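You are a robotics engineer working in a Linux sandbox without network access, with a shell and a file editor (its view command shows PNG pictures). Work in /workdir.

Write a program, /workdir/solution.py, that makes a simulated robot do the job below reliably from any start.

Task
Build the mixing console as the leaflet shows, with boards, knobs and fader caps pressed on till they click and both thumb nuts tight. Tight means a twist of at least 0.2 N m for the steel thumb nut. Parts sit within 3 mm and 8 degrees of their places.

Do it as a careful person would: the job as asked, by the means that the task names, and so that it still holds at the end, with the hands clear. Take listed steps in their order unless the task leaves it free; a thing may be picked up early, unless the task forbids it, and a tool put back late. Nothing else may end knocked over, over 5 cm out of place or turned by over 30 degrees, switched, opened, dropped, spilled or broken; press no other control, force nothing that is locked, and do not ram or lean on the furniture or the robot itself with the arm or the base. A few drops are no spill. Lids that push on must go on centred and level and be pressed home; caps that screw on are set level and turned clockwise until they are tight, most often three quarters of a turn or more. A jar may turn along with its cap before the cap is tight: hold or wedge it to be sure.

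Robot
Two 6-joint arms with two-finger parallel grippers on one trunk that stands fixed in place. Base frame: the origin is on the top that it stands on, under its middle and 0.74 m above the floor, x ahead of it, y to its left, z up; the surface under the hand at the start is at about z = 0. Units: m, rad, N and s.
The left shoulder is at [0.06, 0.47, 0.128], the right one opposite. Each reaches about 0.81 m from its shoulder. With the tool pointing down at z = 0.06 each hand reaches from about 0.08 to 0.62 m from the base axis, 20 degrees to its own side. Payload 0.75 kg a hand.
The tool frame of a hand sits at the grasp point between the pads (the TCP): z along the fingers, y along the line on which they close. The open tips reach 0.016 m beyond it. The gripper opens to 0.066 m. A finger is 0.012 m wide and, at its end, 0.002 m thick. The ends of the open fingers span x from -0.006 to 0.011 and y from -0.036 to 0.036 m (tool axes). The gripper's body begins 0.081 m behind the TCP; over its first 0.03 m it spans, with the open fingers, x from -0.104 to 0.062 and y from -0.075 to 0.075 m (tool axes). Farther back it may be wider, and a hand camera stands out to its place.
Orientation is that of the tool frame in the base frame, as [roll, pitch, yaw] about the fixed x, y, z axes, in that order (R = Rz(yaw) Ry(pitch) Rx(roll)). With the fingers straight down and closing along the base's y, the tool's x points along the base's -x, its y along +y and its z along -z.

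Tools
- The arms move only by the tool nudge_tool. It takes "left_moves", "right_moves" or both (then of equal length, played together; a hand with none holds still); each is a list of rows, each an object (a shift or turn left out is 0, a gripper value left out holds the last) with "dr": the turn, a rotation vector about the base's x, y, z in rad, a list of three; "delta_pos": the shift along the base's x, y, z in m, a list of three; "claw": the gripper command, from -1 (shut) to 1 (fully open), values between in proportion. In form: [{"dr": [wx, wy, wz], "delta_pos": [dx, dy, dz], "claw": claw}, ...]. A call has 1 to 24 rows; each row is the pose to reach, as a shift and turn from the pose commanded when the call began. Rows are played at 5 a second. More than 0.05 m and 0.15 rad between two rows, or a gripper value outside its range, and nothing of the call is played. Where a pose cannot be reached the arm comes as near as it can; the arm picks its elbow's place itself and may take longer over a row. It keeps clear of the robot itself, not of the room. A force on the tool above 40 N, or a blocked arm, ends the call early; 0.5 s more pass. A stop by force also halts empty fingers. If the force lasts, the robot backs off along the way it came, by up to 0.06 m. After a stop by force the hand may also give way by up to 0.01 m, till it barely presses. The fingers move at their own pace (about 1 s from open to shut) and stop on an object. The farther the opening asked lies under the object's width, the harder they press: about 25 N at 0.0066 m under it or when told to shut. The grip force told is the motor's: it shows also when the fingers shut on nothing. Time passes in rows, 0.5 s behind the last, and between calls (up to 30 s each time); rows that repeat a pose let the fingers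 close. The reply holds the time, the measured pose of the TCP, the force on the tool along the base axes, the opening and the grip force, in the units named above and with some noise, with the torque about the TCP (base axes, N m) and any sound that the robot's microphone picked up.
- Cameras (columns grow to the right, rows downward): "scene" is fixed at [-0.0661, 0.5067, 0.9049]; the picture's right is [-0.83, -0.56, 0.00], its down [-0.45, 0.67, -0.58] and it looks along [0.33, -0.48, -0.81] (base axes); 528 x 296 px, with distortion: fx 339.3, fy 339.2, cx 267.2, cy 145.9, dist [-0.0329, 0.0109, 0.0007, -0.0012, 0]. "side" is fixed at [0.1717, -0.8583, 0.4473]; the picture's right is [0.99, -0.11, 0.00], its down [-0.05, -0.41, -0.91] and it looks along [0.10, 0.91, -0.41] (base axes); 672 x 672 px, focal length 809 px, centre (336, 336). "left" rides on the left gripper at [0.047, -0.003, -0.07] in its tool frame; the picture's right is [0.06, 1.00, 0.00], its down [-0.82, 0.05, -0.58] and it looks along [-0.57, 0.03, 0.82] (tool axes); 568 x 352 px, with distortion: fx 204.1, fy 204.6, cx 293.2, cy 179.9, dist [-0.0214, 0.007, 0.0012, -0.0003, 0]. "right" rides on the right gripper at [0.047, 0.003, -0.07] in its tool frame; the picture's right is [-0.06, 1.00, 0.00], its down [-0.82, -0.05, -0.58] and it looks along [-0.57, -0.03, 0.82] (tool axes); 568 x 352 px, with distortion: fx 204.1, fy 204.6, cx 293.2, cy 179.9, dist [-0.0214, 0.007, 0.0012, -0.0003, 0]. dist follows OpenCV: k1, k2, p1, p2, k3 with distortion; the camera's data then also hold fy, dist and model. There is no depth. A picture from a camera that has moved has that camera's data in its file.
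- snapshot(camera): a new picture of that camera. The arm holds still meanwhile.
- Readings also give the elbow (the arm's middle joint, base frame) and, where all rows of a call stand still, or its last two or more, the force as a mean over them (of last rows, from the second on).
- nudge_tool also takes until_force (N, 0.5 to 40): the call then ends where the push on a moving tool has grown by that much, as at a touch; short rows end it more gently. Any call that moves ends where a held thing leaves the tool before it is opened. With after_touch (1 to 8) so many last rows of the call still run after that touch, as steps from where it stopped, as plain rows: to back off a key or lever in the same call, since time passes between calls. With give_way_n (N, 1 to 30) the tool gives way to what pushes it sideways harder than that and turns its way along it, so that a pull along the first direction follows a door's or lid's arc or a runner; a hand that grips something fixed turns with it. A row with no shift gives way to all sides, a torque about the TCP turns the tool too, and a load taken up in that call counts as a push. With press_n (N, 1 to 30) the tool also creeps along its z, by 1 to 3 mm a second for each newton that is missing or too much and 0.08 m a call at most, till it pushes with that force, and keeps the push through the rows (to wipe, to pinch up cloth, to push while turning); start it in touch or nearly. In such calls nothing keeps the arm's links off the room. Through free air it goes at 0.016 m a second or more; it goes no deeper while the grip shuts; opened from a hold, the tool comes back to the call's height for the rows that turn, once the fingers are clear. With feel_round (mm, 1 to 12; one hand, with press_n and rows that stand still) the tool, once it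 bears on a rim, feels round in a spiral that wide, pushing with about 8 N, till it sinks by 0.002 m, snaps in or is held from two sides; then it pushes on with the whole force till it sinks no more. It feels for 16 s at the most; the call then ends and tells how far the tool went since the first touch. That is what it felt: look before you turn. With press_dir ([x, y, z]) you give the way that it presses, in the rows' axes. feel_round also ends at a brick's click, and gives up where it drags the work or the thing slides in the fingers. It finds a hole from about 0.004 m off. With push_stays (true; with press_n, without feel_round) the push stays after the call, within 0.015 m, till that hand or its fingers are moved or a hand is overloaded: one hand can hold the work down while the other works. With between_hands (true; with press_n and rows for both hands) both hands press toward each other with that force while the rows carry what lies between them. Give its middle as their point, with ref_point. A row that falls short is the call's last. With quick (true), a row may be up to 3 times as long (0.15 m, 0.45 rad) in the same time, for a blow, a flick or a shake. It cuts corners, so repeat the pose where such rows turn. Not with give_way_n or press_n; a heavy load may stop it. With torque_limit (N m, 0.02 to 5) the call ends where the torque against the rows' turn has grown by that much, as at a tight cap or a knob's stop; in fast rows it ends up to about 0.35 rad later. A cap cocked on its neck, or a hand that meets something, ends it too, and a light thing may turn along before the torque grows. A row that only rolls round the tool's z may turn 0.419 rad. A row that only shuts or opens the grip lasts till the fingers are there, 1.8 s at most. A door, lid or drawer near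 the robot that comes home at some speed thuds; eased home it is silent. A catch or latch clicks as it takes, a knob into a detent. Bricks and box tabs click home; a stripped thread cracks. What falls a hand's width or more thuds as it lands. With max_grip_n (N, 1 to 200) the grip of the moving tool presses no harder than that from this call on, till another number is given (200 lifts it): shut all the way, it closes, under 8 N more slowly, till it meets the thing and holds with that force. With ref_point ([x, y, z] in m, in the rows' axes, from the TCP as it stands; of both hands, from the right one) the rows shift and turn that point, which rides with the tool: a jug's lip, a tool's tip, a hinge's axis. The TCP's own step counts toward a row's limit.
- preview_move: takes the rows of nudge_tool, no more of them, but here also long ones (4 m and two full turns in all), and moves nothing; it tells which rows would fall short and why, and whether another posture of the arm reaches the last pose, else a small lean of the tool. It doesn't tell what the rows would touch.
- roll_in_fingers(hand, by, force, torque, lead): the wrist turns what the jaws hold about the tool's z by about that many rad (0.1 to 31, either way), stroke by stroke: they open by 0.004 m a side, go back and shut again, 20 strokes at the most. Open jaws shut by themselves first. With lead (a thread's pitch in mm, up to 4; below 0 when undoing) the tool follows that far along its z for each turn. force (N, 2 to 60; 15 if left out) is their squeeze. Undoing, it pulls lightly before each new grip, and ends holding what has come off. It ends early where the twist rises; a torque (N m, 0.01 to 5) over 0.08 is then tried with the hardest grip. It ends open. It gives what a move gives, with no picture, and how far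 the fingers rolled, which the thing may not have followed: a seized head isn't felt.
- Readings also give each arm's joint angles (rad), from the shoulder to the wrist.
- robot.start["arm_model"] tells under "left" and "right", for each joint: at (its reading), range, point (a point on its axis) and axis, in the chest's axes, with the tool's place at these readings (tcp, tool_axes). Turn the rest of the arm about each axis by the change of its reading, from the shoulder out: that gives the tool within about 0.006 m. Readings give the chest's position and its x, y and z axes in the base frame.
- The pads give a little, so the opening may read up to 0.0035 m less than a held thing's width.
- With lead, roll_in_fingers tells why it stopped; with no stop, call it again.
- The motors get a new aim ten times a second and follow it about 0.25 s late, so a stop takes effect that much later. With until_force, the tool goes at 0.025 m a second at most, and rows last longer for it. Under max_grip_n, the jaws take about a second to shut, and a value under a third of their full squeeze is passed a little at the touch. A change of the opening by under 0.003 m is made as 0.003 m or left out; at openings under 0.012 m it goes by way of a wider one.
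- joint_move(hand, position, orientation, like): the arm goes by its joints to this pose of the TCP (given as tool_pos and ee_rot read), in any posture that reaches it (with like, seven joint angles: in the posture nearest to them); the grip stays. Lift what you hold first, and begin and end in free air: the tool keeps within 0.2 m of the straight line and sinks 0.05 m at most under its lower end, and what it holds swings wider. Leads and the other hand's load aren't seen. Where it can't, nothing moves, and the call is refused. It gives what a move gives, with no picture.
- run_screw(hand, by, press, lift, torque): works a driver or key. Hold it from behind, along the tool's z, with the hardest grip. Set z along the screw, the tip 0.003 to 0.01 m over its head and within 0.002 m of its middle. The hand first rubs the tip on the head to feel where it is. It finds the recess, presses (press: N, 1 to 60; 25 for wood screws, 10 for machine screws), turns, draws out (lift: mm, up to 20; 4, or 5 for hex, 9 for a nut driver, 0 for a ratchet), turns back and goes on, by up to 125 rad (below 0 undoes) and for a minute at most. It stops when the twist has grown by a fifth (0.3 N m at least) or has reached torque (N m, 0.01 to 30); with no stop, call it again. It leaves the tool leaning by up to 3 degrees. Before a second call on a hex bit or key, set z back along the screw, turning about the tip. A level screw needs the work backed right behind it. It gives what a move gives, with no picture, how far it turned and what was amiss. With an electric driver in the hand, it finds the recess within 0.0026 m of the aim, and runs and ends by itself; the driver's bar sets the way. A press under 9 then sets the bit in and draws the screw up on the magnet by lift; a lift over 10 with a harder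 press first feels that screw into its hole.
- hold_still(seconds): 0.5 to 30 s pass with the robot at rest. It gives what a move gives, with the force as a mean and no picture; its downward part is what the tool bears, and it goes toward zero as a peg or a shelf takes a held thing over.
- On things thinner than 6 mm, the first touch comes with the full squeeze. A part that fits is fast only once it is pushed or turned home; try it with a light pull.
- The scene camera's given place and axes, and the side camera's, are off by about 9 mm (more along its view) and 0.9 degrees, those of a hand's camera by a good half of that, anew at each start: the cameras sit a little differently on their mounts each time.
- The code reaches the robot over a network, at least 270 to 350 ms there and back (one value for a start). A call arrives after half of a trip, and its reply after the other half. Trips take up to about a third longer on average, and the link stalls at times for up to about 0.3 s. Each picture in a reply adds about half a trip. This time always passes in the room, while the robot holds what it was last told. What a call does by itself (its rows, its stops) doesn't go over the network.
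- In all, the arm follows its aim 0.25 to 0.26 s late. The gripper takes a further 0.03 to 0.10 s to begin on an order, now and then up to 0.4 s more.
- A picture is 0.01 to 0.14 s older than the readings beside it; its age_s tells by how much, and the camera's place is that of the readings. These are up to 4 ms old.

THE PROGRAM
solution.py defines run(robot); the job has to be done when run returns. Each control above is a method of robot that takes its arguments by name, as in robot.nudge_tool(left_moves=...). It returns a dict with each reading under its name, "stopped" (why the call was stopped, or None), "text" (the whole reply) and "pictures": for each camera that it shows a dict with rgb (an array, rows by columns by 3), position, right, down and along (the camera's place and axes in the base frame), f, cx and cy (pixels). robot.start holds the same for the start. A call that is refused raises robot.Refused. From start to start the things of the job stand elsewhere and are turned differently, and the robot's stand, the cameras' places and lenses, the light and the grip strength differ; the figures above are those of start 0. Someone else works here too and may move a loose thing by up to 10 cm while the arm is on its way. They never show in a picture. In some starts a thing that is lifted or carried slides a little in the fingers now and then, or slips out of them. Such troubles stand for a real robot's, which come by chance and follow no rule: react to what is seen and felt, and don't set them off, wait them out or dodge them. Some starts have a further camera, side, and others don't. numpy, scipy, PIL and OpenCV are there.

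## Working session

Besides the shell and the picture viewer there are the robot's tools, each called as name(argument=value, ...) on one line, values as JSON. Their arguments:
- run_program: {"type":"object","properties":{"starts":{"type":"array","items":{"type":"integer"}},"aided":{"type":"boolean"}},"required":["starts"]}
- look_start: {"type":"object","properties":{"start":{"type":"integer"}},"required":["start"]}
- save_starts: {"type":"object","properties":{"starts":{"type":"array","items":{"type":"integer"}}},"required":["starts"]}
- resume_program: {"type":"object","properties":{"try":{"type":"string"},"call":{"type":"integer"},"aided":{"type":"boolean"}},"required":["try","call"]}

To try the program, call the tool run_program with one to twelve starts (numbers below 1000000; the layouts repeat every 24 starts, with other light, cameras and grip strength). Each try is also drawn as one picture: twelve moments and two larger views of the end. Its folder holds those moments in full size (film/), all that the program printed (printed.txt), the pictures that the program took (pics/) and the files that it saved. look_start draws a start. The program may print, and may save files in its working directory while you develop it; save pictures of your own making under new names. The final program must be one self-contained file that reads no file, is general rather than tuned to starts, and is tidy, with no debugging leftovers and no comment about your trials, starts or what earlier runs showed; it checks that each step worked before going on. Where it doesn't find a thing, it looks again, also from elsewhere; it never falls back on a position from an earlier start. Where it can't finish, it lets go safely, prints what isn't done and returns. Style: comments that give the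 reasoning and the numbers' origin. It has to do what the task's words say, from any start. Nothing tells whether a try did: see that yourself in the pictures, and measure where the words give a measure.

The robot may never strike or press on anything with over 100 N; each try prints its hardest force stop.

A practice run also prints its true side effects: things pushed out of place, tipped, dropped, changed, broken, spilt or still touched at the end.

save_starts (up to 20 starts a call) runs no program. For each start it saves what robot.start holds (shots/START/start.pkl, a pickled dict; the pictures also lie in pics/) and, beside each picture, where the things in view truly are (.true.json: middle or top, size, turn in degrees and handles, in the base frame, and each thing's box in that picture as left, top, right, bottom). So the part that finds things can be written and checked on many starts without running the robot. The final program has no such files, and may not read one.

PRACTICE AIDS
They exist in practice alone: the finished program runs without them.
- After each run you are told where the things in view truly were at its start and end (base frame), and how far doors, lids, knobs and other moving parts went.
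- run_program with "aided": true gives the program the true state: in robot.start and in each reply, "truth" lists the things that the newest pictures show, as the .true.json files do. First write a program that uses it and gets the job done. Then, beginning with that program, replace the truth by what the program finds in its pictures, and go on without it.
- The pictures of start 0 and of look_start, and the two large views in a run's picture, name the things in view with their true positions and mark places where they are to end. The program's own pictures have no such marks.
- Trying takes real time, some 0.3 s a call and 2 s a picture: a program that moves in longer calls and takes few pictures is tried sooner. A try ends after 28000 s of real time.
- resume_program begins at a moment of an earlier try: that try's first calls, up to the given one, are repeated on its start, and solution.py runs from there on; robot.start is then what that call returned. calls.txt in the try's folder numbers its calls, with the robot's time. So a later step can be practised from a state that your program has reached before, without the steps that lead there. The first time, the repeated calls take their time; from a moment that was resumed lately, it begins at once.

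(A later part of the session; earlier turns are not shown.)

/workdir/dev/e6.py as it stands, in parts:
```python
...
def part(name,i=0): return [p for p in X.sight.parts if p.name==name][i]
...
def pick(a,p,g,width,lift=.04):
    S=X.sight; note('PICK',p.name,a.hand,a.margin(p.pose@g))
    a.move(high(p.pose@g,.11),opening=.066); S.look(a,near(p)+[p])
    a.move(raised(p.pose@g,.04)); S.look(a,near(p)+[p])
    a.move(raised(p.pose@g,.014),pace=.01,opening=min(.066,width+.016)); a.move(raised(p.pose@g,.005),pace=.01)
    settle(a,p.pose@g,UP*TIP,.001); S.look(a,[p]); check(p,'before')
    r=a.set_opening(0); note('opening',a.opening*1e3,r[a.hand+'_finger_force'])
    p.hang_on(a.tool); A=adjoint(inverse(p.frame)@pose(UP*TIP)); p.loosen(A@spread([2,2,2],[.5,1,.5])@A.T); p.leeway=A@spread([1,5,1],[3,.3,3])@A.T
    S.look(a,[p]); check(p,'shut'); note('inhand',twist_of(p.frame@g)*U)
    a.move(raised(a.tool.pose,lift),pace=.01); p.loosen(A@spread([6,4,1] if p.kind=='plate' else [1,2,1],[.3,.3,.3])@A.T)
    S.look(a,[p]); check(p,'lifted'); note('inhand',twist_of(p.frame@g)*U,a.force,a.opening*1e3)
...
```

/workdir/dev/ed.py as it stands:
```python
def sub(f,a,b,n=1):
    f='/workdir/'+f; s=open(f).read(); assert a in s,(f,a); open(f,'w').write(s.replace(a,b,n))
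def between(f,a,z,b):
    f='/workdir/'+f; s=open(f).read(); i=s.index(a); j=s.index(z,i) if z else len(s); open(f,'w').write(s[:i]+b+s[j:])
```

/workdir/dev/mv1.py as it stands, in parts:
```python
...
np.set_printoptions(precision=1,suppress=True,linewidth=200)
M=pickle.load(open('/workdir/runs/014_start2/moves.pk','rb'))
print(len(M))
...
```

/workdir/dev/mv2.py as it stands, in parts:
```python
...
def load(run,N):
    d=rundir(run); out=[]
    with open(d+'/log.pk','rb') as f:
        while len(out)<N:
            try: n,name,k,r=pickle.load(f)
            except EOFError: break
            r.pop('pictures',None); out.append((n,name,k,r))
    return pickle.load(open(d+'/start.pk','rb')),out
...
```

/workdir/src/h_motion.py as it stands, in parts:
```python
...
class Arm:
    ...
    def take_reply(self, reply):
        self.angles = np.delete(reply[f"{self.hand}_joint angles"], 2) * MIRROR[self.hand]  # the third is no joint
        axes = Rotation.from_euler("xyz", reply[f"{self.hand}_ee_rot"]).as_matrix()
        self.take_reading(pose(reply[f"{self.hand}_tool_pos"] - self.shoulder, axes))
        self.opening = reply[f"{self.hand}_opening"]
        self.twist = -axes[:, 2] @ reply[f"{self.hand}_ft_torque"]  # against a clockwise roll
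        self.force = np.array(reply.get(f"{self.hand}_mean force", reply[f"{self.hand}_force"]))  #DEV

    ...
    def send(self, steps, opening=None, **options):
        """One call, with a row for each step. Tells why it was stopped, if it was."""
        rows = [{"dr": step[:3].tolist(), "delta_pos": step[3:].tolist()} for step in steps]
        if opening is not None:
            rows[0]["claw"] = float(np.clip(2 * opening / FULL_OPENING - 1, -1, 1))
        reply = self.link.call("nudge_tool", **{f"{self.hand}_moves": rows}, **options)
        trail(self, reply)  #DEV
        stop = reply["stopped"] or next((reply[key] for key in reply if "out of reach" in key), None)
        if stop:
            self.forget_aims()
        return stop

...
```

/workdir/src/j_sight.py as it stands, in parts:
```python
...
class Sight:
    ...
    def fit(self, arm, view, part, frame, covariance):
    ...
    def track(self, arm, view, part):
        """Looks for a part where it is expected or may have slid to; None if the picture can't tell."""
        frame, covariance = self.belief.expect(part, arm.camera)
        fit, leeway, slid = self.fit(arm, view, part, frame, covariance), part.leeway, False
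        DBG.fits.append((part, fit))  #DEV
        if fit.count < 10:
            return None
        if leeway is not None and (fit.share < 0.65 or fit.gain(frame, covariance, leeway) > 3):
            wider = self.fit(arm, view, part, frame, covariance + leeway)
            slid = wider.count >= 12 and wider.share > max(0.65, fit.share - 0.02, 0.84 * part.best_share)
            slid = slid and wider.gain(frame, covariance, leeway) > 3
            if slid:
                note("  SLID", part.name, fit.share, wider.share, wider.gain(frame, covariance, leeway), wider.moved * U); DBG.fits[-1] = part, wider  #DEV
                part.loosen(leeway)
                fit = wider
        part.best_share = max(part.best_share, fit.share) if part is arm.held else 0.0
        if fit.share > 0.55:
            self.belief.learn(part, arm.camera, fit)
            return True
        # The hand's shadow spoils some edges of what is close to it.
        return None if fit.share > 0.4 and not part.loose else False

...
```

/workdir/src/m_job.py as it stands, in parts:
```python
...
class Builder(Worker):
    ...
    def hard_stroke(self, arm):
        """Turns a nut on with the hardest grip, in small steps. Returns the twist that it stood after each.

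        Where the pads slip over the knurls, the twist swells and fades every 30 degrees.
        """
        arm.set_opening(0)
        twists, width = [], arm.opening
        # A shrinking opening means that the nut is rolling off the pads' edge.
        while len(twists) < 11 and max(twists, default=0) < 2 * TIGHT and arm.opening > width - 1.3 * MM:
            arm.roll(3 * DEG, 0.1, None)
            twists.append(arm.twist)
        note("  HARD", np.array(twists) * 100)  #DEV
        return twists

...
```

View /workdir/v/a.png

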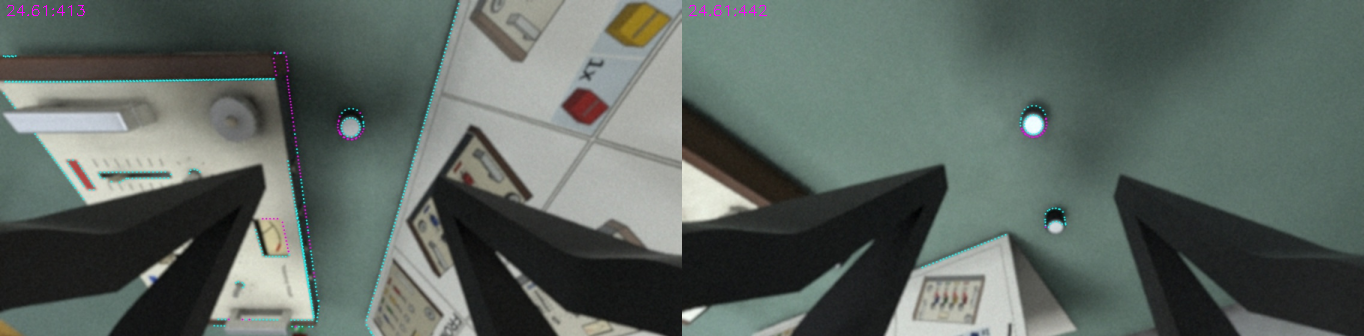

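```bash
cd /workdir/dev && python3 - <<'E'
from ed import *
sub('src/j_sight.py','''        # The hand's shadow spoils some edges of what is close to it.
        return None if fit.share > 0.4 and not part.loose else False''','''        return None if fit.share > 0.4 else False  # blur and the hand's shadow can spoil half of the edges''')
import pickle,numpy as np
np.set_printoptions(precision=3,suppress=True,linewidth=200)
for d,N in (('014_start2',366),('017_start23',330),('024_start66',261),('021_start49',207),('021_start62',269),('021_start63',207)):
    try: f=open(f'/workdir/runs/{d}/log.pk','rb')
    except Exception as e: print(d,e); continue
    print('==',d)
    try:
        while 1:
            n,name,k,r=pickle.load(f)
            if N-4<=n<=N and name=='nudge_tool':
                h='left' if 'left_moves' in k else 'right'
                print(n,r['time_s'],len(k[h+'_moves']),np.array(k[h+'_moves'][-1]['delta_pos']),r[h+'_tool_pos'],r[h+'_opening'],r[h+'_finger_force'],r.get('heard'),(r['stopped'] or '')[:18])
            if n>N: break
    except EOFError: pass
E
cd ..; W=120 ./nt 14.2 355 366 'PLAN|held'; W=120 ./nt 17.23 318 330 'PLAN|held'; df -h /workdir | tail -1; du -sh runs
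```

```text
== 014_start2
362 670.1 5 [ 0.     0.001 -0.005] [0.3834, -0.0832, 0.0213] 0.0387 0.1 None 
363 671.8 4 [ 0.    -0.001 -0.001] [0.3836, -0.0851, 0.0189] 0.0387 0.0 None 
364 673.4 4 [ 0.     0.001 -0.   ] [0.3836, -0.0837, 0.019] 0.0387 0.0 None 
365 674.8 1 [0. 0. 0.] [0.3836, -0.0837, 0.0191] 0.0242 33.5 None 
366 677.1 8 [-0.001 -0.001  0.03 ] [0.383, -0.0846, 0.0499] 0.0 25.6 None stopped in row 6 (
== 017_start23
327 654.9 9 [ 0.    -0.    -0.025] [0.2332, -0.397, 0.0385] 0.0241 0.2 None 
328 656.9 5 [ 0.     0.    -0.005] [0.2337, -0.3967, 0.0338] 0.0241 0.1 None 
329 658.1 1 [0. 0. 0.] [0.2333, -0.3969, 0.0339] 0.0115 32.9 None 
330 660.6 8 [-0.    0.    0.03] [0.2337, -0.3964, 0.0637] 0.0 24.8 None stopped in row 7 (
== 024_start66
257 479.2 1 [0. 0. 0.] [0.431, -0.1974, 0.0203] 0.0244 25.0 None 
258 481.7 8 [-0.001 -0.001  0.03 ] [0.4309, -0.1982, 0.0492] 0.0244 25.1 None 
260 484.5 7 [-0.001 -0.001  0.04 ] [0.4314, -0.1983, 0.0886] 0.0244 25.1 None 
261 487.2 10 [-0.173  0.089 -0.002] [0.2846, -0.1176, 0.091] 0.0 19.9 None stopped in row 7 (
== 021_start49
203 380.7 9 [ 0.    -0.021  0.004] [0.2133, 0.3602, 0.0374] 0.0117 28.6 None 
204 383.2 8 [-0.001  0.     0.029] [0.2112, 0.3611, 0.0669] 0.0117 28.8 None 
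206 386.3 8 [ 0.011 -0.008  0.077] [0.2243, 0.3525, 0.1429] 0.0117 29.4 None 
207 389.8 14 [ 0.025 -0.324 -0.01 ] [0.2606, 0.0651, 0.1241] 0.0 22.7 pop, pop stopped in row 11 
== 021_start62
265 503.4 5 [-0.  0. -0.] [0.3151, 0.1, 0.0923] 0.0121 30.7 None 
266 505.2 5 [-0.  0.  0.] [0.3149, 0.0999, 0.0924] 0.0121 31.4 None 
267 507.1 5 [-0.  0. -0.] [0.315, 0.0998, 0.0925] 0.0121 31.0 None 
268 508.1 1 [0. 0. 0.] [0.3149, 0.0999, 0.0924] 0.0121 31.0 None 
269 510.5 7 [-0.001  0.002  0.04 ] [0.3147, 0.101, 0.1347] 0.0 24.4 None stopped in row 7 (
== 021_start63
203 394.8 11 [0.03  0.    0.005] [0.2663, 0.4515, 0.0386] 0.0116 33.2 None 
204 397.3 8 [-0.002 -0.     0.029] [0.2646, 0.451, 0.0677] 0.0116 33.6 None 
206 400.4 8 [-0.003 -0.001  0.063] [0.2628, 0.4503, 0.1303] 0.0116 33.2 None 
207 403.0 15 [-0.004 -0.359 -0.001] [0.3156, 0.3456, 0.1275] 0.0 25.9 None stopped in row 6 (
355 PLAN nut 0.01 right open 38.2 grip 0.0 margin 0.58 0.81 None
366 SAID stopped in row 6 (right hand): the held thing left the tool; the commanded pose is now the measured one | stops
366 SETBACK the right arm stopped: stopped in row 6 (right hand): the held thing left the tool; the commanded pose is no
366 PLAN nut 0.01 right open 38.2 grip 0.0 margin 0.64 0.81 None
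321 PLAN plate 0.04 right open 24.5 grip 0.0 margin 0.39 0.64 None
330 SAID stopped in row 7 (right hand): the held thing left the tool; the commanded pose is now the measured one | stops
330 SETBACK the right arm stopped: stopped in row 7 (right hand): the held thing left the tool; the commanded pose is no
/dev/vda        252G   11G   71G  14% /
8.8G	runs
```

```bash
cd /workdir && ./mk '{"limit":6}' && rm -rf runs/018_start*/pics runs/021_start*/pics runs/024_start*/pics
```

```text
(no output)
```

run_program(starts=[73,74,76,77,78,80,81,83,84,85,86,87], aided=true)

```text
start 73: the program ran to its end; ended at 1420 s after 744 calls; force stops 0; side effects: none; picture: runs/030_start73/film.png
truly, at the start (base frame, m): console case middle [0.259, -0.019, 0.024], turned -83.0 degrees; needle meter middle [0.38, -0.384, 0.011], turned -82.0 degrees; faceplate middle [0.242, 0.285, 0.014], turned -73.0 degrees; red channel board middle [0.258, -0.247, 0.016], turned -93.0 degrees; yellow channel board middle [0.25, -0.195, 0.016], turned -90.0 degrees; green channel board middle [0.219, -0.318, 0.016], turned -72.0 degrees; blue channel board middle [0.243, -0.394, 0.016], turned -101.0 degrees; steel thumb nut middle [0.409, -0.11, 0.007], turned -105.0 degrees; steel thumb nut middle [0.393, -0.273, 0.007], turned -86.0 degrees; red fader cap middle [0.419, -0.172, 0.007], turned -112.0 degrees; console knob middle [0.457, 0.193, 0.009], turned -114.0 degrees; yellow fader cap middle [0.429, -0.209, 0.007], turned -93.0 degrees; console knob middle [0.484, 0.331, 0.009], turned -55.0 degrees; green fader cap middle [0.338, -0.193, 0.007], turned -110.0 degrees; console knob middle [0.397, 0.147, 0.009], turned -60.0 degrees; blue fader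 cap middle [0.319, -0.318, 0.007], turned -83.0 degrees
truly, at the end (base frame, m): console case middle [0.259, -0.018, 0.024], turned -83.0 degrees; needle meter middle [0.316, -0.012, 0.017], turned -83.0 degrees; faceplate middle [0.258, -0.018, 0.042], turned -83.0 degrees; red channel board middle [0.234, 0.039, 0.028], turned -83.0 degrees; yellow channel board middle [0.239, -0.001, 0.028], turned -83.0 degrees; green channel board middle [0.243, -0.041, 0.028], turned -83.0 degrees; blue channel board middle [0.248, -0.08, 0.028], turned -83.0 degrees; steel thumb nut middle [0.213, -0.125, 0.037], turned -120.0 degrees; steel thumb nut middle [0.304, 0.088, 0.037], turned -83.0 degrees; red fader cap middle [0.212, 0.036, 0.039], turned -83.0 degrees; console knob middle [0.27, 0.003, 0.041], turned -136.0 degrees; yellow fader cap middle [0.217, -0.003, 0.039], turned -83.0 degrees; console knob middle [0.28, -0.076, 0.041], turned -103.0 degrees; green fader cap middle [0.221, -0.043, 0.039], turned -83.0 degrees; console knob middle [0.266, 0.043, 0.041], turned -87.0 degrees; blue fader cap middle [0.226, -0.083, 0.039], turned -84.0 degrees
Setback: the nut isn't under the hand.
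The console is built.

start 74: the program ran to its end; ended at 1446 s after 762 calls; force stops 0; side effects: none; picture: runs/030_start74/film.png
truly, at the start (base frame, m): console case middle [0.24, 0.031, 0.024], turned -97.0 degrees; needle meter middle [0.353, -0.343, 0.011], turned -75.0 degrees; faceplate middle [0.244, 0.364, 0.014], turned -93.0 degrees; red channel board middle [0.254, -0.221, 0.016], turned -91.0 degrees; yellow channel board middle [0.201, -0.153, 0.016], turned -87.0 degrees; green channel board middle [0.25, -0.273, 0.016], turned -90.0 degrees; blue channel board middle [0.236, -0.372, 0.016], turned -63.0 degrees; steel thumb nut middle [0.383, -0.085, 0.007], turned -90.0 degrees; steel thumb nut middle [0.386, -0.267, 0.007], turned -89.0 degrees; red fader cap middle [0.344, -0.195, 0.007], turned -98.0 degrees; console knob middle [0.397, 0.24, 0.009], turned -81.0 degrees; yellow fader cap middle [0.391, -0.228, 0.007], turned -104.0 degrees; console knob middle [0.481, 0.28, 0.009], turned -69.0 degrees; green fader cap middle [0.34, -0.141, 0.007], turned -126.0 degrees; console knob middle [0.352, 0.207, 0.009], turned -75.0 degrees; blue fader cap middle [0.339, -0.266, 0.007], turned -113.0 degrees
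truly, at the end (base frame, m): console case middle [0.241, 0.03, 0.024], turned -97.0 degrees; needle meter middle [0.299, 0.023, 0.017], turned -97.0 degrees; faceplate middle [0.242, 0.03, 0.042], turned -97.0 degrees; red channel board middle [0.231, 0.092, 0.028], turned -97.0 degrees; yellow channel board middle [0.226, 0.052, 0.028], turned -97.0 degrees; green channel board middle [0.221, 0.013, 0.028], turned -97.0 degrees; blue channel board middle [0.216, -0.027, 0.028], turned -97.0 degrees; steel thumb nut middle [0.171, -0.062, 0.037], turned -104.0 degrees; steel thumb nut middle [0.311, 0.122, 0.037], turned -35.0 degrees; red fader cap middle [0.209, 0.095, 0.039], turned -97.0 degrees; console knob middle [0.257, 0.048, 0.041], turned -114.0 degrees; yellow fader cap middle [0.204, 0.055, 0.039], turned -97.0 degrees; console knob middle [0.252, 0.009, 0.041], turned -106.0 degrees; green fader cap middle [0.199, 0.015, 0.039], turned -97.0 degrees; console knob middle [0.262, 0.088, 0.041], turned -107.0 degrees; blue fader cap middle [0.194, -0.025, 0.039], turned -97.0 degrees
Setback: the red cap isn't under the hand.
The console is built.

start 76: the program ran to its end; ended at 1567 s after 827 calls; force stops 0; side effects: none; picture: runs/030_start76/film.png
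truly, at the start (base frame, m): console case middle [0.295, 0.036, 0.024], turned -93.0 degrees; needle meter middle [0.435, -0.332, 0.011], turned -75.0 degrees; faceplate middle [0.267, 0.367, 0.014], turned -93.0 degrees; red channel board middle [0.256, -0.206, 0.016], turned -83.0 degrees; yellow channel board middle [0.243, -0.141, 0.016], turned -88.0 degrees; green channel board middle [0.253, -0.282, 0.016], turned -90.0 degrees; blue channel board middle [0.147, -0.364, 0.016], turned -91.0 degrees; steel thumb nut middle [0.43, -0.047, 0.007], turned -98.0 degrees; steel thumb nut middle [0.435, -0.159, 0.007], turned -72.0 degrees; red fader cap middle [0.419, -0.116, 0.007], turned -95.0 degrees; console knob middle [0.445, 0.205, 0.009], turned -57.0 degrees; yellow fader cap middle [0.376, -0.263, 0.007], turned -123.0 degrees; console knob middle [0.535, 0.333, 0.009], turned -84.0 degrees; green fader cap middle [0.349, -0.135, 0.007], turned -82.0 degrees; console knob middle [0.458, 0.306, 0.009], turned -91.0 degrees; blue fader cap middle [0.355, -0.227, 0.007], turned -84.0 degrees
truly, at the end (base frame, m): console case middle [0.294, 0.035, 0.024], turned -93.0 degrees; needle meter middle [0.352, 0.032, 0.017], turned -93.0 degrees; faceplate middle [0.295, 0.035, 0.042], turned -93.0 degrees; red channel board middle [0.28, 0.096, 0.028], turned -93.0 degrees; yellow channel board middle [0.278, 0.056, 0.028], turned -93.0 degrees; green channel board middle [0.275, 0.016, 0.028], turned -93.0 degrees; blue channel board middle [0.273, -0.024, 0.028], turned -93.0 degrees; steel thumb nut middle [0.232, -0.062, 0.037], turned -157.0 degrees; steel thumb nut middle [0.357, 0.132, 0.037], turned -34.0 degrees; red fader cap middle [0.258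, 0.097, 0.039], turned -94.0 degrees; console knob middle [0.311, 0.095, 0.041], turned -83.0 degrees; yellow fader cap middle [0.256, 0.057, 0.039], turned -92.0 degrees; console knob middle [0.305, -0.025, 0.041], turned -115.0 degrees; green fader cap middle [0.254, 0.017, 0.039], turned -93.0 degrees; console knob middle [0.309, 0.055, 0.041], turned -116.0 degrees; blue fader cap middle [0.252, -0.023, 0.039], turned -93.0 degrees
Setback: the red board isn't under the hand.
The console is built.

start 77: the program ran to its end; ended at 1401 s after 764 calls; force stops 0; side effects: none; picture: runs/030_start77/film.png
truly, at the start (base frame, m): console case middle [0.29, 0.045, 0.024], turned -92.0 degrees; needle meter middle [0.419, -0.321, 0.011], turned -112.0 degrees; faceplate middle [0.252, 0.343, 0.014], turned -95.0 degrees; red channel board middle [0.234, -0.212, 0.016], turned -97.0 degrees; yellow channel board middle [0.229, -0.148, 0.016], turned -88.0 degrees; green channel board middle [0.215, -0.278, 0.016], turned -81.0 degrees; blue channel board middle [0.259, -0.354, 0.016], turned -75.0 degrees; steel thumb nut middle [0.408, -0.154, 0.007], turned -89.0 degrees; steel thumb nut middle [0.463, -0.179, 0.007], turned -66.0 degrees; red fader cap middle [0.321, -0.17, 0.007], turned -107.0 degrees; console knob middle [0.413, 0.151, 0.009], turned -89.0 degrees; yellow fader cap middle [0.464, -0.24, 0.007], turned -89.0 degrees; console knob middle [0.439, 0.366, 0.009], turned -78.0 degrees; green fader cap middle [0.371, -0.114, 0.007], turned -87.0 degrees; console knob middle [0.399, 0.212, 0.009], turned -85.0 degrees; blue fader cap middle [0.371, -0.257, 0.007], turned -121.0 degrees
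truly, at the end (base frame, m): console case middle [0.29, 0.044, 0.024], turned -91.0 degrees; needle meter middle [0.348, 0.043, 0.017], turned -92.0 degrees; faceplate middle [0.29, 0.045, 0.042], turned -91.0 degrees; red channel board middle [0.273, 0.105, 0.028], turned -91.0 degrees; yellow channel board middle [0.272, 0.065, 0.028], turned -91.0 degrees; green channel board middle [0.271, 0.025, 0.028], turned -91.0 degrees; blue channel board middle [0.271, -0.015, 0.028], turned -91.0 degrees; steel thumb nut middle [0.35, 0.143, 0.037], turned -33.0 degrees; steel thumb nut middle [0.23, -0.054, 0.037], turned -85.0 degrees; red fader cap middle [0.251, 0.105, 0.039], turned -91.0 degrees; console knob middle [0.305, 0.104, 0.041], turned -103.0 degrees; yellow fader cap middle [0.25, 0.065, 0.039], turned -92.0 degrees; console knob middle [0.303, -0.016, 0.041], turned -135.0 degrees; green fader cap middle [0.249, 0.025, 0.039], turned -92.0 degrees; console knob middle [0.304, 0.064, 0.041], turned -117.0 degrees; blue fader cap middle [0.249, -0.015, 0.039], turned -91.0 degrees
Setback: the right arm stopped: stopped in row 6 (right hand): the held thing left the tool; the commanded pose is now the measured one.
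The console is built.

start 78: the program ran to its end; ended at 1613 s after 881 calls; force stops 0; side effects: none; picture: runs/030_start78/film.png
truly, at the start (base frame, m): console case middle [0.323, 0.03, 0.024], turned -91.0 degrees; needle meter middle [0.345, -0.373, 0.011], turned -97.0 degrees; faceplate middle [0.268, 0.343, 0.014], turned -94.0 degrees; red channel board middle [0.14, -0.073, 0.016], turned -65.0 degrees; yellow channel board middle [0.194, -0.173, 0.016], turned -84.0 degrees; green channel board middle [0.251, -0.268, 0.016], turned -74.0 degrees; blue channel board middle [0.163, -0.368, 0.016], turned -93.0 degrees; steel thumb nut middle [0.39, -0.172, 0.007], turned -110.0 degrees; steel thumb nut middle [0.392, -0.256, 0.007], turned -100.0 degrees; red fader cap middle [0.283, -0.19, 0.007], turned -92.0 degrees; console knob middle [0.451, 0.208, 0.009], turned -59.0 degrees; yellow fader cap middle [0.338, -0.3, 0.007], turned -118.0 degrees; console knob middle [0.52, 0.29, 0.009], turned -96.0 degrees; green fader cap middle [0.317, -0.145, 0.007], turned -94.0 degrees; console knob middle [0.39, 0.222, 0.009], turned -96.0 degrees; blue fader cap middle [0.342, -0.18, 0.007], turned -99.0 degrees
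truly, at the end (base frame, m): console case middle [0.316, 0.035, 0.024], turned -87.0 degrees; needle meter middle [0.375, 0.038, 0.017], turned -87.0 degrees; faceplate middle [0.315, 0.035, 0.042], turned -87.0 degrees; red channel board middle [0.295, 0.094, 0.028], turned -88.0 degrees; yellow channel board middle [0.297, 0.054, 0.028], turned -87.0 degrees; green channel board middle [0.299, 0.014, 0.028], turned -87.0 degrees; blue channel board middle [0.301, -0.026, 0.028], turned -87.0 degrees; steel thumb nut middle [0.263, -0.068, 0.037], turned -153.0 degrees; steel thumb nut middle [0.37, 0.137, 0.037], turned -35.0 degrees; red fader cap middle [0.273, 0.093, 0.039], turned -88.0 degrees; console knob middle [0.329, 0.055, 0.041], turned -70.0 degrees; yellow fader cap middle [0.275, 0.053, 0.039], turned -87.0 degrees; console knob middle [0.333, -0.024, 0.041], turned -135.0 degrees; green fader cap middle [0.277, 0.013, 0.039], turned -88.0 degrees; console knob middle [0.327, 0.095, 0.041], turned -100.0 degrees; blue fader cap middle [0.279, -0.027, 0.039], turned -87.0 degrees
Setback: the green board isn't under the hand.
Setback: the knob doesn't go in.
The console is built.

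start 80: the program ran to its end; ended at 1490 s after 770 calls; force stops 0; side effects: none; picture: runs/030_start80/film.png
truly, at the start (base frame, m): console case middle [0.238, 0.037, 0.024], turned -95.0 degrees; needle meter middle [0.452, -0.347, 0.011], turned -84.0 degrees; faceplate middle [0.261, 0.349, 0.014], turned -99.0 degrees; red channel board middle [0.195, -0.213, 0.016], turned -95.0 degrees; yellow channel board middle [0.212, -0.155, 0.016], turned -95.0 degrees; green channel board middle [0.18, -0.271, 0.016], turned -87.0 degrees; blue channel board middle [0.26, -0.377, 0.016], turned -94.0 degrees; steel thumb nut middle [0.401, -0.099, 0.007], turned -105.0 degrees; steel thumb nut middle [0.4, -0.253, 0.007], turned -69.0 degrees; red fader cap middle [0.43, -0.187, 0.007], turned -105.0 degrees; console knob middle [0.395, 0.172, 0.009], turned -60.0 degrees; yellow fader cap middle [0.238, -0.318, 0.007], turned -56.0 degrees; console knob middle [0.517, 0.329, 0.009], turned -59.0 degrees; green fader cap middle [0.309, -0.139, 0.007], turned -101.0 degrees; console knob middle [0.435, 0.305, 0.009], turned -94.0 degrees; blue fader cap middle [0.353, -0.133, 0.007], turned -117.0 degrees
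truly, at the end (base frame, m): console case middle [0.238, 0.037, 0.024], turned -95.0 degrees; needle meter middle [0.296, 0.032, 0.017], turned -95.0 degrees; faceplate middle [0.238, 0.036, 0.042], turned -95.0 degrees; red channel board middle [0.226, 0.098, 0.028], turned -96.0 degrees; yellow channel board middle [0.222, 0.058, 0.028], turned -96.0 degrees; green channel board middle [0.218, 0.018, 0.028], turned -96.0 degrees; blue channel board middle [0.215, -0.021, 0.028], turned -95.0 degrees; steel thumb nut middle [0.171, -0.057, 0.037], turned -115.0 degrees; steel thumb nut middle [0.306, 0.131, 0.037], turned -14.0 degrees; red fader cap middle [0.204, 0.1, 0.039], turned -96.0 degrees; console knob middle [0.258, 0.095, 0.041], turned -69.0 degrees; yellow fader cap middle [0.2, 0.06, 0.039], turned 84.0 degrees; console knob middle [0.247, -0.024, 0.041], turned -111.0 degrees; green fader cap middle [0.197, 0.021, 0.039], turned -95.0 degrees; console knob middle [0.25, 0.015, 0.041], turned -127.0 degrees; blue fader cap middle [0.193, -0.019, 0.039], turned -96.0 degrees
Setback: the plate isn't under the hand.
The console is built.

start 81: the program ran to its end; ended at 1511 s after 797 calls; force stops 0; side effects: none; picture: runs/030_start81/film.png
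truly, at the start (base frame, m): console case middle [0.299, 0.042, 0.024], turned -90.0 degrees; needle meter middle [0.405, -0.349, 0.011], turned -63.0 degrees; faceplate middle [0.255, 0.344, 0.014], turned -108.0 degrees; red channel board middle [0.239, -0.199, 0.016], turned -90.0 degrees; yellow channel board middle [0.244, -0.14, 0.016], turned -87.0 degrees; green channel board middle [0.228, -0.273, 0.016], turned -95.0 degrees; blue channel board middle [0.284, -0.375, 0.016], turned -70.0 degrees; steel thumb nut middle [0.387, -0.139, 0.007], turned -98.0 degrees; steel thumb nut middle [0.39, -0.223, 0.007], turned -112.0 degrees; red fader cap middle [0.342, -0.191, 0.007], turned -76.0 degrees; console knob middle [0.398, 0.238, 0.009], turned -105.0 degrees; yellow fader cap middle [0.323, -0.296, 0.007], turned -105.0 degrees; console knob middle [0.509, 0.316, 0.009], turned -67.0 degrees; green fader cap middle [0.345, -0.148, 0.007], turned -98.0 degrees; console knob middle [0.444, 0.312, 0.009], turned -89.0 degrees; blue fader cap middle [0.339, -0.226, 0.007], turned -88.0 degrees
truly, at the end (base frame, m): console case middle [0.298, 0.042, 0.024], turned -89.0 degrees; needle meter middle [0.355, 0.044, 0.017], turned -89.0 degrees; faceplate middle [0.297, 0.043, 0.042], turned -89.0 degrees; red channel board middle [0.279, 0.102, 0.028], turned -89.0 degrees; yellow channel board middle [0.28, 0.062, 0.028], turned -89.0 degrees; green channel board middle [0.28, 0.022, 0.028], turned -89.0 degrees; blue channel board middle [0.281, -0.018, 0.028], turned -89.0 degrees; steel thumb nut middle [0.241, -0.058, 0.037], turned -120.0 degrees; steel thumb nut middle [0.354, 0.143, 0.037], turned -66.0 degrees; red fader cap middle [0.257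, 0.102, 0.039], turned -89.0 degrees; console knob middle [0.311, 0.103, 0.041], turned -111.0 degrees; yellow fader cap middle [0.258, 0.062, 0.039], turned -89.0 degrees; console knob middle [0.312, 0.023, 0.041], turned -117.0 degrees; green fader cap middle [0.258, 0.022, 0.039], turned -89.0 degrees; console knob middle [0.312, 0.063, 0.041], turned -136.0 degrees; blue fader cap middle [0.259, -0.018, 0.039], turned -89.0 degrees
The console is built.

start 83: the program ran to its end; ended at 1470 s after 760 calls; force stops 0; side effects: none; picture: runs/030_start83/film.png
truly, at the start (base frame, m): console case middle [0.296, 0.024, 0.024], turned -91.0 degrees; needle meter middle [0.41, -0.299, 0.011], turned -67.0 degrees; faceplate middle [0.24, 0.341, 0.014], turned -107.0 degrees; red channel board middle [0.232, -0.214, 0.016], turned -89.0 degrees; yellow channel board middle [0.244, -0.158, 0.016], turned -88.0 degrees; green channel board middle [0.241, -0.28, 0.016], turned -85.0 degrees; blue channel board middle [0.177, -0.37, 0.016], turned -104.0 degrees; steel thumb nut middle [0.469, -0.151, 0.007], turned -80.0 degrees; steel thumb nut middle [0.42, -0.149, 0.007], turned -114.0 degrees; red fader cap middle [0.409, -0.205, 0.007], turned -114.0 degrees; console knob middle [0.429, 0.225, 0.009], turned -58.0 degrees; yellow fader cap middle [0.359, -0.274, 0.007], turned -84.0 degrees; console knob middle [0.436, 0.353, 0.009], turned -115.0 degrees; green fader cap middle [0.346, -0.151, 0.007], turned -76.0 degrees; console knob middle [0.402, 0.27, 0.009], turned -92.0 degrees; blue fader cap middle [0.339, -0.22, 0.007], turned -58.0 degrees
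truly, at the end (base frame, m): console case middle [0.294, 0.024, 0.024], turned -91.0 degrees; needle meter middle [0.352, 0.023, 0.017], turned -91.0 degrees; faceplate middle [0.294, 0.024, 0.042], turned -91.0 degrees; red channel board middle [0.278, 0.085, 0.028], turned -91.0 degrees; yellow channel board middle [0.277, 0.045, 0.028], turned -91.0 degrees; green channel board middle [0.276, 0.005, 0.028], turned -91.0 degrees; blue channel board middle [0.275, -0.035, 0.028], turned -91.0 degrees; steel thumb nut middle [0.354, 0.123, 0.037], turned -31.0 degrees; steel thumb nut middle [0.234, -0.074, 0.037], turned -165.0 degrees; red fader cap middle [0.256, 0.085, 0.039], turned -92.0 degrees; console knob middle [0.31, 0.084, 0.041], turned -87.0 degrees; yellow fader cap middle [0.255, 0.045, 0.039], turned -91.0 degrees; console knob middle [0.308, 0.004, 0.041], turned -165.0 degrees; green fader cap middle [0.254, 0.005, 0.039], turned -92.0 degrees; console knob middle [0.309, 0.044, 0.041], turned -133.0 degrees; blue fader cap middle [0.253, -0.035, 0.039], turned -91.0 degrees
Setback: the yellow board isn't under the hand.
The console is built.

start 84: the program ran to its end; ended at 1408 s after 762 calls; force stops 0; side effects: none; picture: runs/030_start84/film.png
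truly, at the start (base frame, m): console case middle [0.303, 0.037, 0.024], turned -82.0 degrees; needle meter middle [0.452, -0.325, 0.011], turned -107.0 degrees; faceplate middle [0.25, 0.348, 0.014], turned -88.0 degrees; red channel board middle [0.232, -0.206, 0.016], turned -89.0 degrees; yellow channel board middle [0.114, -0.043, 0.016], turned -108.0 degrees; green channel board middle [0.213, -0.262, 0.016], turned -91.0 degrees; blue channel board middle [0.174, -0.368, 0.016], turned -95.0 degrees; steel thumb nut middle [0.429, -0.178, 0.007], turned -68.0 degrees; steel thumb nut middle [0.463, -0.228, 0.007], turned -62.0 degrees; red fader cap middle [0.263, -0.147, 0.007], turned -95.0 degrees; console knob middle [0.461, 0.189, 0.009], turned -82.0 degrees; yellow fader cap middle [0.34, -0.283, 0.007], turned -117.0 degrees; console knob middle [0.418, 0.4, 0.009], turned -66.0 degrees; green fader cap middle [0.361, -0.137, 0.007], turned -117.0 degrees; console knob middle [0.432, 0.256, 0.009], turned -78.0 degrees; blue fader cap middle [0.35, -0.209, 0.007], turned -87.0 degrees
truly, at the end (base frame, m): console case middle [0.303, 0.037, 0.024], turned -82.0 degrees; needle meter middle [0.36, 0.046, 0.017], turned -82.0 degrees; faceplate middle [0.303, 0.037, 0.042], turned -82.0 degrees; red channel board middle [0.276, 0.094, 0.028], turned -82.0 degrees; yellow channel board middle [0.282, 0.054, 0.028], turned -82.0 degrees; green channel board middle [0.288, 0.015, 0.028], turned -82.0 degrees; blue channel board middle [0.294, -0.025, 0.028], turned -81.0 degrees; steel thumb nut middle [0.26, -0.07, 0.037], turned -57.0 degrees; steel thumb nut middle [0.346, 0.144, 0.037], turned 1.0 degrees; red fader cap middle [0.254, 0.091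, 0.039], turned -82.0 degrees; console knob middle [0.308, 0.098, 0.041], turned -97.0 degrees; yellow fader cap middle [0.26, 0.051, 0.039], turned -82.0 degrees; console knob middle [0.325, -0.02, 0.041], turned -104.0 degrees; green fader cap middle [0.266, 0.011, 0.039], turned -82.0 degrees; console knob middle [0.314, 0.059, 0.041], turned -116.0 degrees; blue fader cap middle [0.272, -0.028, 0.039], turned -82.0 degrees
Setback: the knob isn't under the hand.
The console is built.

start 85: the program ran to its end; ended at 1346 s after 714 calls; force stops 0; side effects: none; picture: runs/030_start85/film.png
truly, at the start (base frame, m): console case middle [0.29, -0.023, 0.024], turned -87.0 degrees; needle meter middle [0.423, -0.4, 0.011], turned -122.0 degrees; faceplate middle [0.252, 0.256, 0.014], turned -87.0 degrees; red channel board middle [0.181, -0.26, 0.016], turned -91.0 degrees; yellow channel board middle [0.128, -0.158, 0.016], turned -84.0 degrees; green channel board middle [0.223, -0.328, 0.016], turned -83.0 degrees; blue channel board middle [0.224, -0.407, 0.016], turned -73.0 degrees; steel thumb nut middle [0.44, -0.229, 0.007], turned -84.0 degrees; steel thumb nut middle [0.488, -0.276, 0.007], turned -88.0 degrees; red fader cap middle [0.349, -0.228, 0.007], turned -96.0 degrees; console knob middle [0.411, 0.072, 0.009], turned -103.0 degrees; yellow fader cap middle [0.44, -0.296, 0.007], turned -54.0 degrees; console knob middle [0.489, 0.285, 0.009], turned -107.0 degrees; green fader cap middle [0.351, -0.187, 0.007], turned -110.0 degrees; console knob middle [0.376, 0.248, 0.009], turned -101.0 degrees; blue fader cap middle [0.384, -0.307, 0.007], turned -86.0 degrees
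truly, at the end (base frame, m): console case middle [0.289, -0.023, 0.024], turned -87.0 degrees; needle meter middle [0.347, -0.019, 0.017], turned -87.0 degrees; faceplate middle [0.289, -0.023, 0.042], turned -87.0 degrees; red channel board middle [0.268, 0.036, 0.028], turned -87.0 degrees; yellow channel board middle [0.27, -0.004, 0.028], turned -86.0 degrees; green channel board middle [0.272, -0.044, 0.028], turned -87.0 degrees; blue channel board middle [0.275, -0.084, 0.028], turned -86.0 degrees; steel thumb nut middle [0.237, -0.126, 0.037], turned -80.0 degrees; steel thumb nut middle [0.341, 0.081, 0.037], turned -107.0 degrees; red fader cap middle [0.246, 0.035, 0.039], turned -87.0 degrees; console knob middle [0.3, 0.038, 0.041], turned -117.0 degrees; yellow fader cap middle [0.248, -0.005, 0.039], turned -87.0 degrees; console knob middle [0.307, -0.081, 0.041], turned -147.0 degrees; green fader cap middle [0.25, -0.045, 0.039], turned -87.0 degrees; console knob middle [0.302, -0.002, 0.041], turned -125.0 degrees; blue fader cap middle [0.253, -0.085, 0.039], turned -86.0 degrees
Setback: the green board isn't under the hand.
The console is built.

start 86: the program ran to its end; ended at 1310 s after 703 calls; force stops 0; side effects: none; picture: runs/030_start86/film.png
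truly, at the start (base frame, m): console case middle [0.327, -0.011, 0.024], turned -81.0 degrees; needle meter middle [0.427, -0.347, 0.011], turned -62.0 degrees; faceplate middle [0.244, 0.296, 0.014], turned -67.0 degrees; red channel board middle [0.127, -0.233, 0.016], turned -128.0 degrees; yellow channel board middle [0.264, -0.205, 0.016], turned -91.0 degrees; green channel board middle [0.26, -0.276, 0.016], turned -101.0 degrees; blue channel board middle [0.289, -0.367, 0.016], turned -96.0 degrees; steel thumb nut middle [0.404, -0.187, 0.007], turned -92.0 degrees; steel thumb nut middle [0.518, -0.231, 0.007], turned -65.0 degrees; red fader cap middle [0.393, -0.254, 0.007], turned -105.0 degrees; console knob middle [0.407, 0.168, 0.009], turned -107.0 degrees; yellow fader cap middle [0.459, -0.276, 0.007], turned -103.0 degrees; console knob middle [0.422, 0.365, 0.009], turned -63.0 degrees; green fader cap middle [0.356, -0.182, 0.007], turned -95.0 degrees; console knob middle [0.399, 0.216, 0.009], turned -79.0 degrees; blue fader cap middle [0.364, -0.305, 0.007], turned -105.0 degrees
truly, at the end (base frame, m): console case middle [0.325, -0.011, 0.024], turned -81.0 degrees; needle meter middle [0.383, -0.002, 0.017], turned -82.0 degrees; faceplate middle [0.325, -0.011, 0.042], turned -81.0 degrees; red channel board middle [0.299, 0.046, 0.028], turned -81.0 degrees; yellow channel board middle [0.305, 0.006, 0.028], turned -81.0 degrees; green channel board middle [0.311, -0.034, 0.028], turned -81.0 degrees; blue channel board middle [0.317, -0.073, 0.028], turned -82.0 degrees; steel thumb nut middle [0.283, -0.119, 0.037], turned -122.0 degrees; steel thumb nut middle [0.368, 0.096, 0.037], turned -19.0 degrees; red fader cap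 middle [0.277, 0.042, 0.039], turned -82.0 degrees; console knob middle [0.33, 0.05, 0.041], turned -113.0 degrees; yellow fader cap middle [0.283, 0.003, 0.039], turned -81.0 degrees; console knob middle [0.348, -0.068, 0.041], turned -81.0 degrees; green fader cap middle [0.289, -0.037, 0.039], turned -82.0 degrees; console knob middle [0.336, 0.011, 0.041], turned -114.0 degrees; blue fader cap middle [0.295, -0.076, 0.039], turned -81.0 degrees
The console is built.

start 87: the program ran to its end; ended at 1782 s after 920 calls; force stops 0; side effects: none; picture: runs/030_start87/film.png
truly, at the start (base frame, m): console case middle [0.266, 0.038, 0.024], turned -85.0 degrees; needle meter middle [0.447, -0.336, 0.011], turned -60.0 degrees; faceplate middle [0.263, 0.353, 0.014], turned -76.0 degrees; red channel board middle [0.201, -0.216, 0.016], turned -92.0 degrees; yellow channel board middle [0.231, -0.162, 0.016], turned -91.0 degrees; green channel board middle [0.256, -0.279, 0.016], turned -93.0 degrees; blue channel board middle [0.251, -0.377, 0.016], turned -109.0 degrees; steel thumb nut middle [0.45, -0.189, 0.007], turned -113.0 degrees; steel thumb nut middle [0.414, -0.26, 0.007], turned -124.0 degrees; red fader cap middle [0.405, -0.111, 0.007], turned -78.0 degrees; console knob middle [0.397, 0.179, 0.009], turned -110.0 degrees; yellow fader cap middle [0.364, -0.298, 0.007], turned -80.0 degrees; console knob middle [0.449, 0.387, 0.009], turned -99.0 degrees; green fader cap middle [0.409, -0.015, 0.007], turned -63.0 degrees; console knob middle [0.423, 0.27, 0.009], turned -101.0 degrees; blue fader cap middle [0.369, -0.24, 0.007], turned -95.0 degrees
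truly, at the end (base frame, m): console case middle [0.266, 0.038, 0.024], turned -85.0 degrees; needle meter middle [0.323, 0.042, 0.017], turned -85.0 degrees; faceplate middle [0.266, 0.038, 0.042], turned -86.0 degrees; red channel board middle [0.243, 0.096, 0.028], turned -86.0 degrees; yellow channel board middle [0.246, 0.056, 0.028], turned -85.0 degrees; green channel board middle [0.249, 0.016, 0.028], turned -86.0 degrees; blue channel board middle [0.253, -0.024, 0.028], turned -85.0 degrees; steel thumb nut middle [0.216, -0.067, 0.037], turned -157.0 degrees; steel thumb nut middle [0.588, -0.347, 0.013], turned -31.0 degrees; red fader cap middle [0.405, -0.111, 0.007], turned -78.0 degrees; console knob middle [0.397, 0.179, 0.009], turned -110.0 degrees; yellow fader cap middle [0.364, -0.298, 0.007], turned -80.0 degrees; console knob middle [0.449, 0.387, 0.009], turned -99.0 degrees; green fader cap middle [0.409, -0.015, 0.007], turned -63.0 degrees; console knob middle [0.423, 0.27, 0.009], turned -101.0 degrees; blue fader cap middle [0.369, -0.24, 0.007], turned -95.0 degrees
Setback: the nut isn't under the hand.
Setback: the right arm stopped: stopped in row 7 (right hand): the held thing left the tool; the commanded pose is now the measured one.
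Setback: the nut wasn't found.
Setback: the nut isn't under the hand.
Setback: the nut wasn't found.
Setback: the nut wasn't found.
```

```bash
cd /workdir; W=130 ./nt 30.87 0 2000 'SETB'; n=$(./nt 30.87 0 2000 'SETB.*left the' | cut -d' ' -f1); W=150 ./nt 30.87 $((n-16)) $((n+6)) 'PLAN|CHECK|cands|inhand|PUT'; W=150 ./nt 30.87 $((n+6)) 2000 'found|SETB'; echo; n=$(./nt 30.77 0 2000 'SETB.*left the' | cut -d' ' -f1); W=150 ./nt 30.77 $((n-12)) $((n+12)) 'PLAN|CHECK|SETB|inhand'; echo;  n=$(./nt 30.78 0 2000 'SETB.*go in' | cut -d' ' -f1); W=150 ./nt 30.78 $((n-105)) $((n-40)) 'PLAN|CHECK|SETB|PECK|look|sunk|SLID|SEAT'
```

```text
226 SETBACK the nut isn't under the hand
240 SETBACK the right arm stopped: stopped in row 7 (right hand): the held thing left the tool; the commanded pose is now the meas
490 SETBACK the nut wasn't found
583 SETBACK the nut isn't under the hand
696 SETBACK the nut wasn't found
808 SETBACK the nut wasn't found
920 SETBACK the nut wasn't found
226 PLAN nut 0.02 right open 38.2 grip 0.0 margin 0.45 0.55 None
229 CHECK found nut est [516.4 -213.3 7.] true-est [-1.4 -0.7 -0.] yaw 12.69 -121.0 tilt 0.0 0
229 cands nut 1.00/0.82/32 [51.6 -21.4]; nut 0.56/0.15/28 [59.8 -14.7]; nut 0.49/0.11/29 [57.9 -14.7];
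237 CHECK shut nut est [416.1 -260.2 7.] true-est [-1.1 -0.8 -0.] yaw 12.74 -124.0 tilt 0.0 0
239 inhand nut [-0.2 0.4 0.2 -0.1 -0.1 -0.2] [0.6 -0.9 -1.1] 24.1
239 CHECK held nut est [415. -261. 36.6] true-est [-1. 0. -0.6] yaw 12.71 -124.0 tilt 1.01 0
241 PLAN nut 0.59 right open 38.2 grip 0.54 margin 0.35 0.28 None
244 cands nut 0.79/0.64/46 [59.6 -34.9]; nut 0.62/0.00/0 [63.2 -14.3]; nut 0.63/0.33/45 [60.6 -34.9];
490 SETBACK the nut wasn't found
577 CHECK found nut est [594.6 -355.2 7.] true-est [-6.6 8.2 6.] yaw -2.29 -31.0 tilt 0.0 90
583 SETBACK the nut isn't under the hand
696 SETBACK the nut wasn't found
808 SETBACK the nut wasn't found
920 SETBACK the nut wasn't found

253 CHECK seated plate est [297.1 41.2 41.3] true-est [-7.1 3.8 0.7] yaw -92.19 -92.0 tilt 0.08 0
253 PLAN nut 0.02 right open 38.2 grip 0.0 margin 0.46 0.54 None
262 CHECK shut nut est [413.1 -159.7 7.] true-est [-4.1 5.7 -0.] yaw -5.62 -89.0 tilt 0.0 0
264 inhand nut [0.5 0.1 0.3 -1.4 -0.1 -0.] [0.6 -1. -0.5] 24.5
264 CHECK held nut est [413.6 -160.7 36.7] true-est [-4.6 5.7 0.3] yaw -5.65 -89.0 tilt 0.76 0
265 SETBACK the right arm stopped: stopped in row 6 (right hand): the held thing left the tool; the commanded pose is now the measured one
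266 PLAN nut 0.06 right open 38.2 grip 0.0 margin 0.45 0.54 None
275 CHECK shut nut est [467.6 -185.7 7.] true-est [-4.6 6.7 -0.] yaw -9.45 -66.0 tilt 0.0 0
277 inhand nut [0.3 0.9 0.1 -0.1 0. -0.6] [0.3 -0.2 -0.8] 25.0
277 CHECK held nut est [467.4 -185.5 35.3] true-est [-4.4 6.5 -0.3] yaw -9.49 -66.0 tilt 0.97 0

611 look case 0.87/580 0.7; knob 1.00/58 0.5;
611 SEATED green board's knob True True [-0. -0. -0. 0.2 -0.1 0.1]
611 CHECK seated knob est [330.7 16.3 40.6] true-est [-1.7 38.7 0.4] yaw -27.49 -70.0 tilt 0.1 0
611 SEAT blue board's knob
611 PLAN knob 0.19 left open 32.0 grip 0.16 margin 0.45 0.5 None
613 look knob 0.79/42 2.5;
616 look knob 0.89/61 1.6;
619 CHECK shut knob est [519.3 290.4 8.5] true-est [0.7 -0.4 0.5] yaw 17.37 -95.0 tilt 0.0 0
621 look knob 1.00/40 1.6;
621 CHECK held knob est [518.3 288.9 38.2] true-est [0.7 1.1 -0.2] yaw 17.22 -95.0 tilt 0.11 0
624 SLID case 0.92 0.93 4.77 [0. 0.1 -0.1 2. -2.2 0.7]
624 look case 0.93/563 3.1; knob 1.00/39 0.3;
624 CHECK held knob est [328.3 -25.8 78.4] true-est [2.7 1.8 -0.4] yaw -27.7 -140.0 tilt 0.19 0
626 look case 0.93/586 0.2; knob 0.96/40 0.5;
626 CHECK held knob est [328.8 -26.3 63.8] true-est [2.2 1.3 0.2] yaw -27.69 -140.0 tilt 0.16 0
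630 PECK knob [0. 0.] [-0.1 0.2] [0.6 0.2 0.1 1.3 -1.1 11.7] [-1.1 1.3]
632 look case 0.95/577 0.3; knob 1.00/40 0.4;
632 CHECK held knob est [327.1 -28.4 52.8] true-est [1.9 1.4 0.2] yaw -27.58 -140.0 tilt 0.71 1
638 PECK knob [0.8 0.] [1.4 -0.7] [0.1 -0. 0. -0.2 0.8 11.6] [0.8 -0.1]
640 look case 0.94/581 0.3; knob 1.00/40 0.4;
640 CHECK held knob est [327.6 -26.9 54.4] true-est [2.4 1.9 -0.4] yaw -27.6 -140.0 tilt 0.12 0
643 PECK knob [-0.8 0.] [-0.8 -0.2] [0.1 -0.3 0. 0.8 -1.6 11.3] [-1.5 0.8]
645 look case 0.95/586 0.4; knob 0.98/40 0.3;
645 CHECK held knob est [326.9 -29. 55.2] true-est [2.1 2. -0.2] yaw -27.45 -140.0 tilt 0.36 0
651 PECK knob [0. 0.8] [-0.1 0.9] [0.1 -0.3 0.1 1.9 -0.6 11.5] [-0.6 1.9]
653 look case 0.94/574 0.2; knob 1.00/40 0.3;
653 CHECK held knob est [328.6 -28.7 54.6] true-est [2.4 1.7 0.4] yaw -27.48 -139.0 tilt 0.31 0
657 PECK knob [0. -0.8] [0.2 -0.6] [0.5 -0. -0. -0.2 -0.7 11.4] [-0.6 -0.2]
659 look case 0.95/579 0.3; knob 0.98/40 0.3;
659 CHECK held knob est [327. -28.3 55.8] true-est [2. 1.3 0.2] yaw -27.63 -140.0 tilt 0.34 1
663 PECK knob [0.8 0.8] [0.5 0.9] [-0. 0.3 -0. 1.2 0.2 11.3] [0.2 1.2]
665 look case 0.94/581 0.4; knob 1.00/40 0.3;
665 CHECK held knob est [329. -27.2 55.3] true-est [2. 1.2 -0.3] yaw -27.6 -139.0 tilt 0.16 1
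670 PECK knob [-0.8 -0.8] [-0.5 -0.8] [0.1 0.6 0. 0.4 -1.6 11.2] [-1.6 0.4]
672 look case 0.95/590 0.4; knob 0.92/40 0.4;
672 CHECK held knob est [326.7 -29.2 56.9] true-est [2.3 1.2 0.1] yaw -27.5 -139.0 tilt 0.53 1
```

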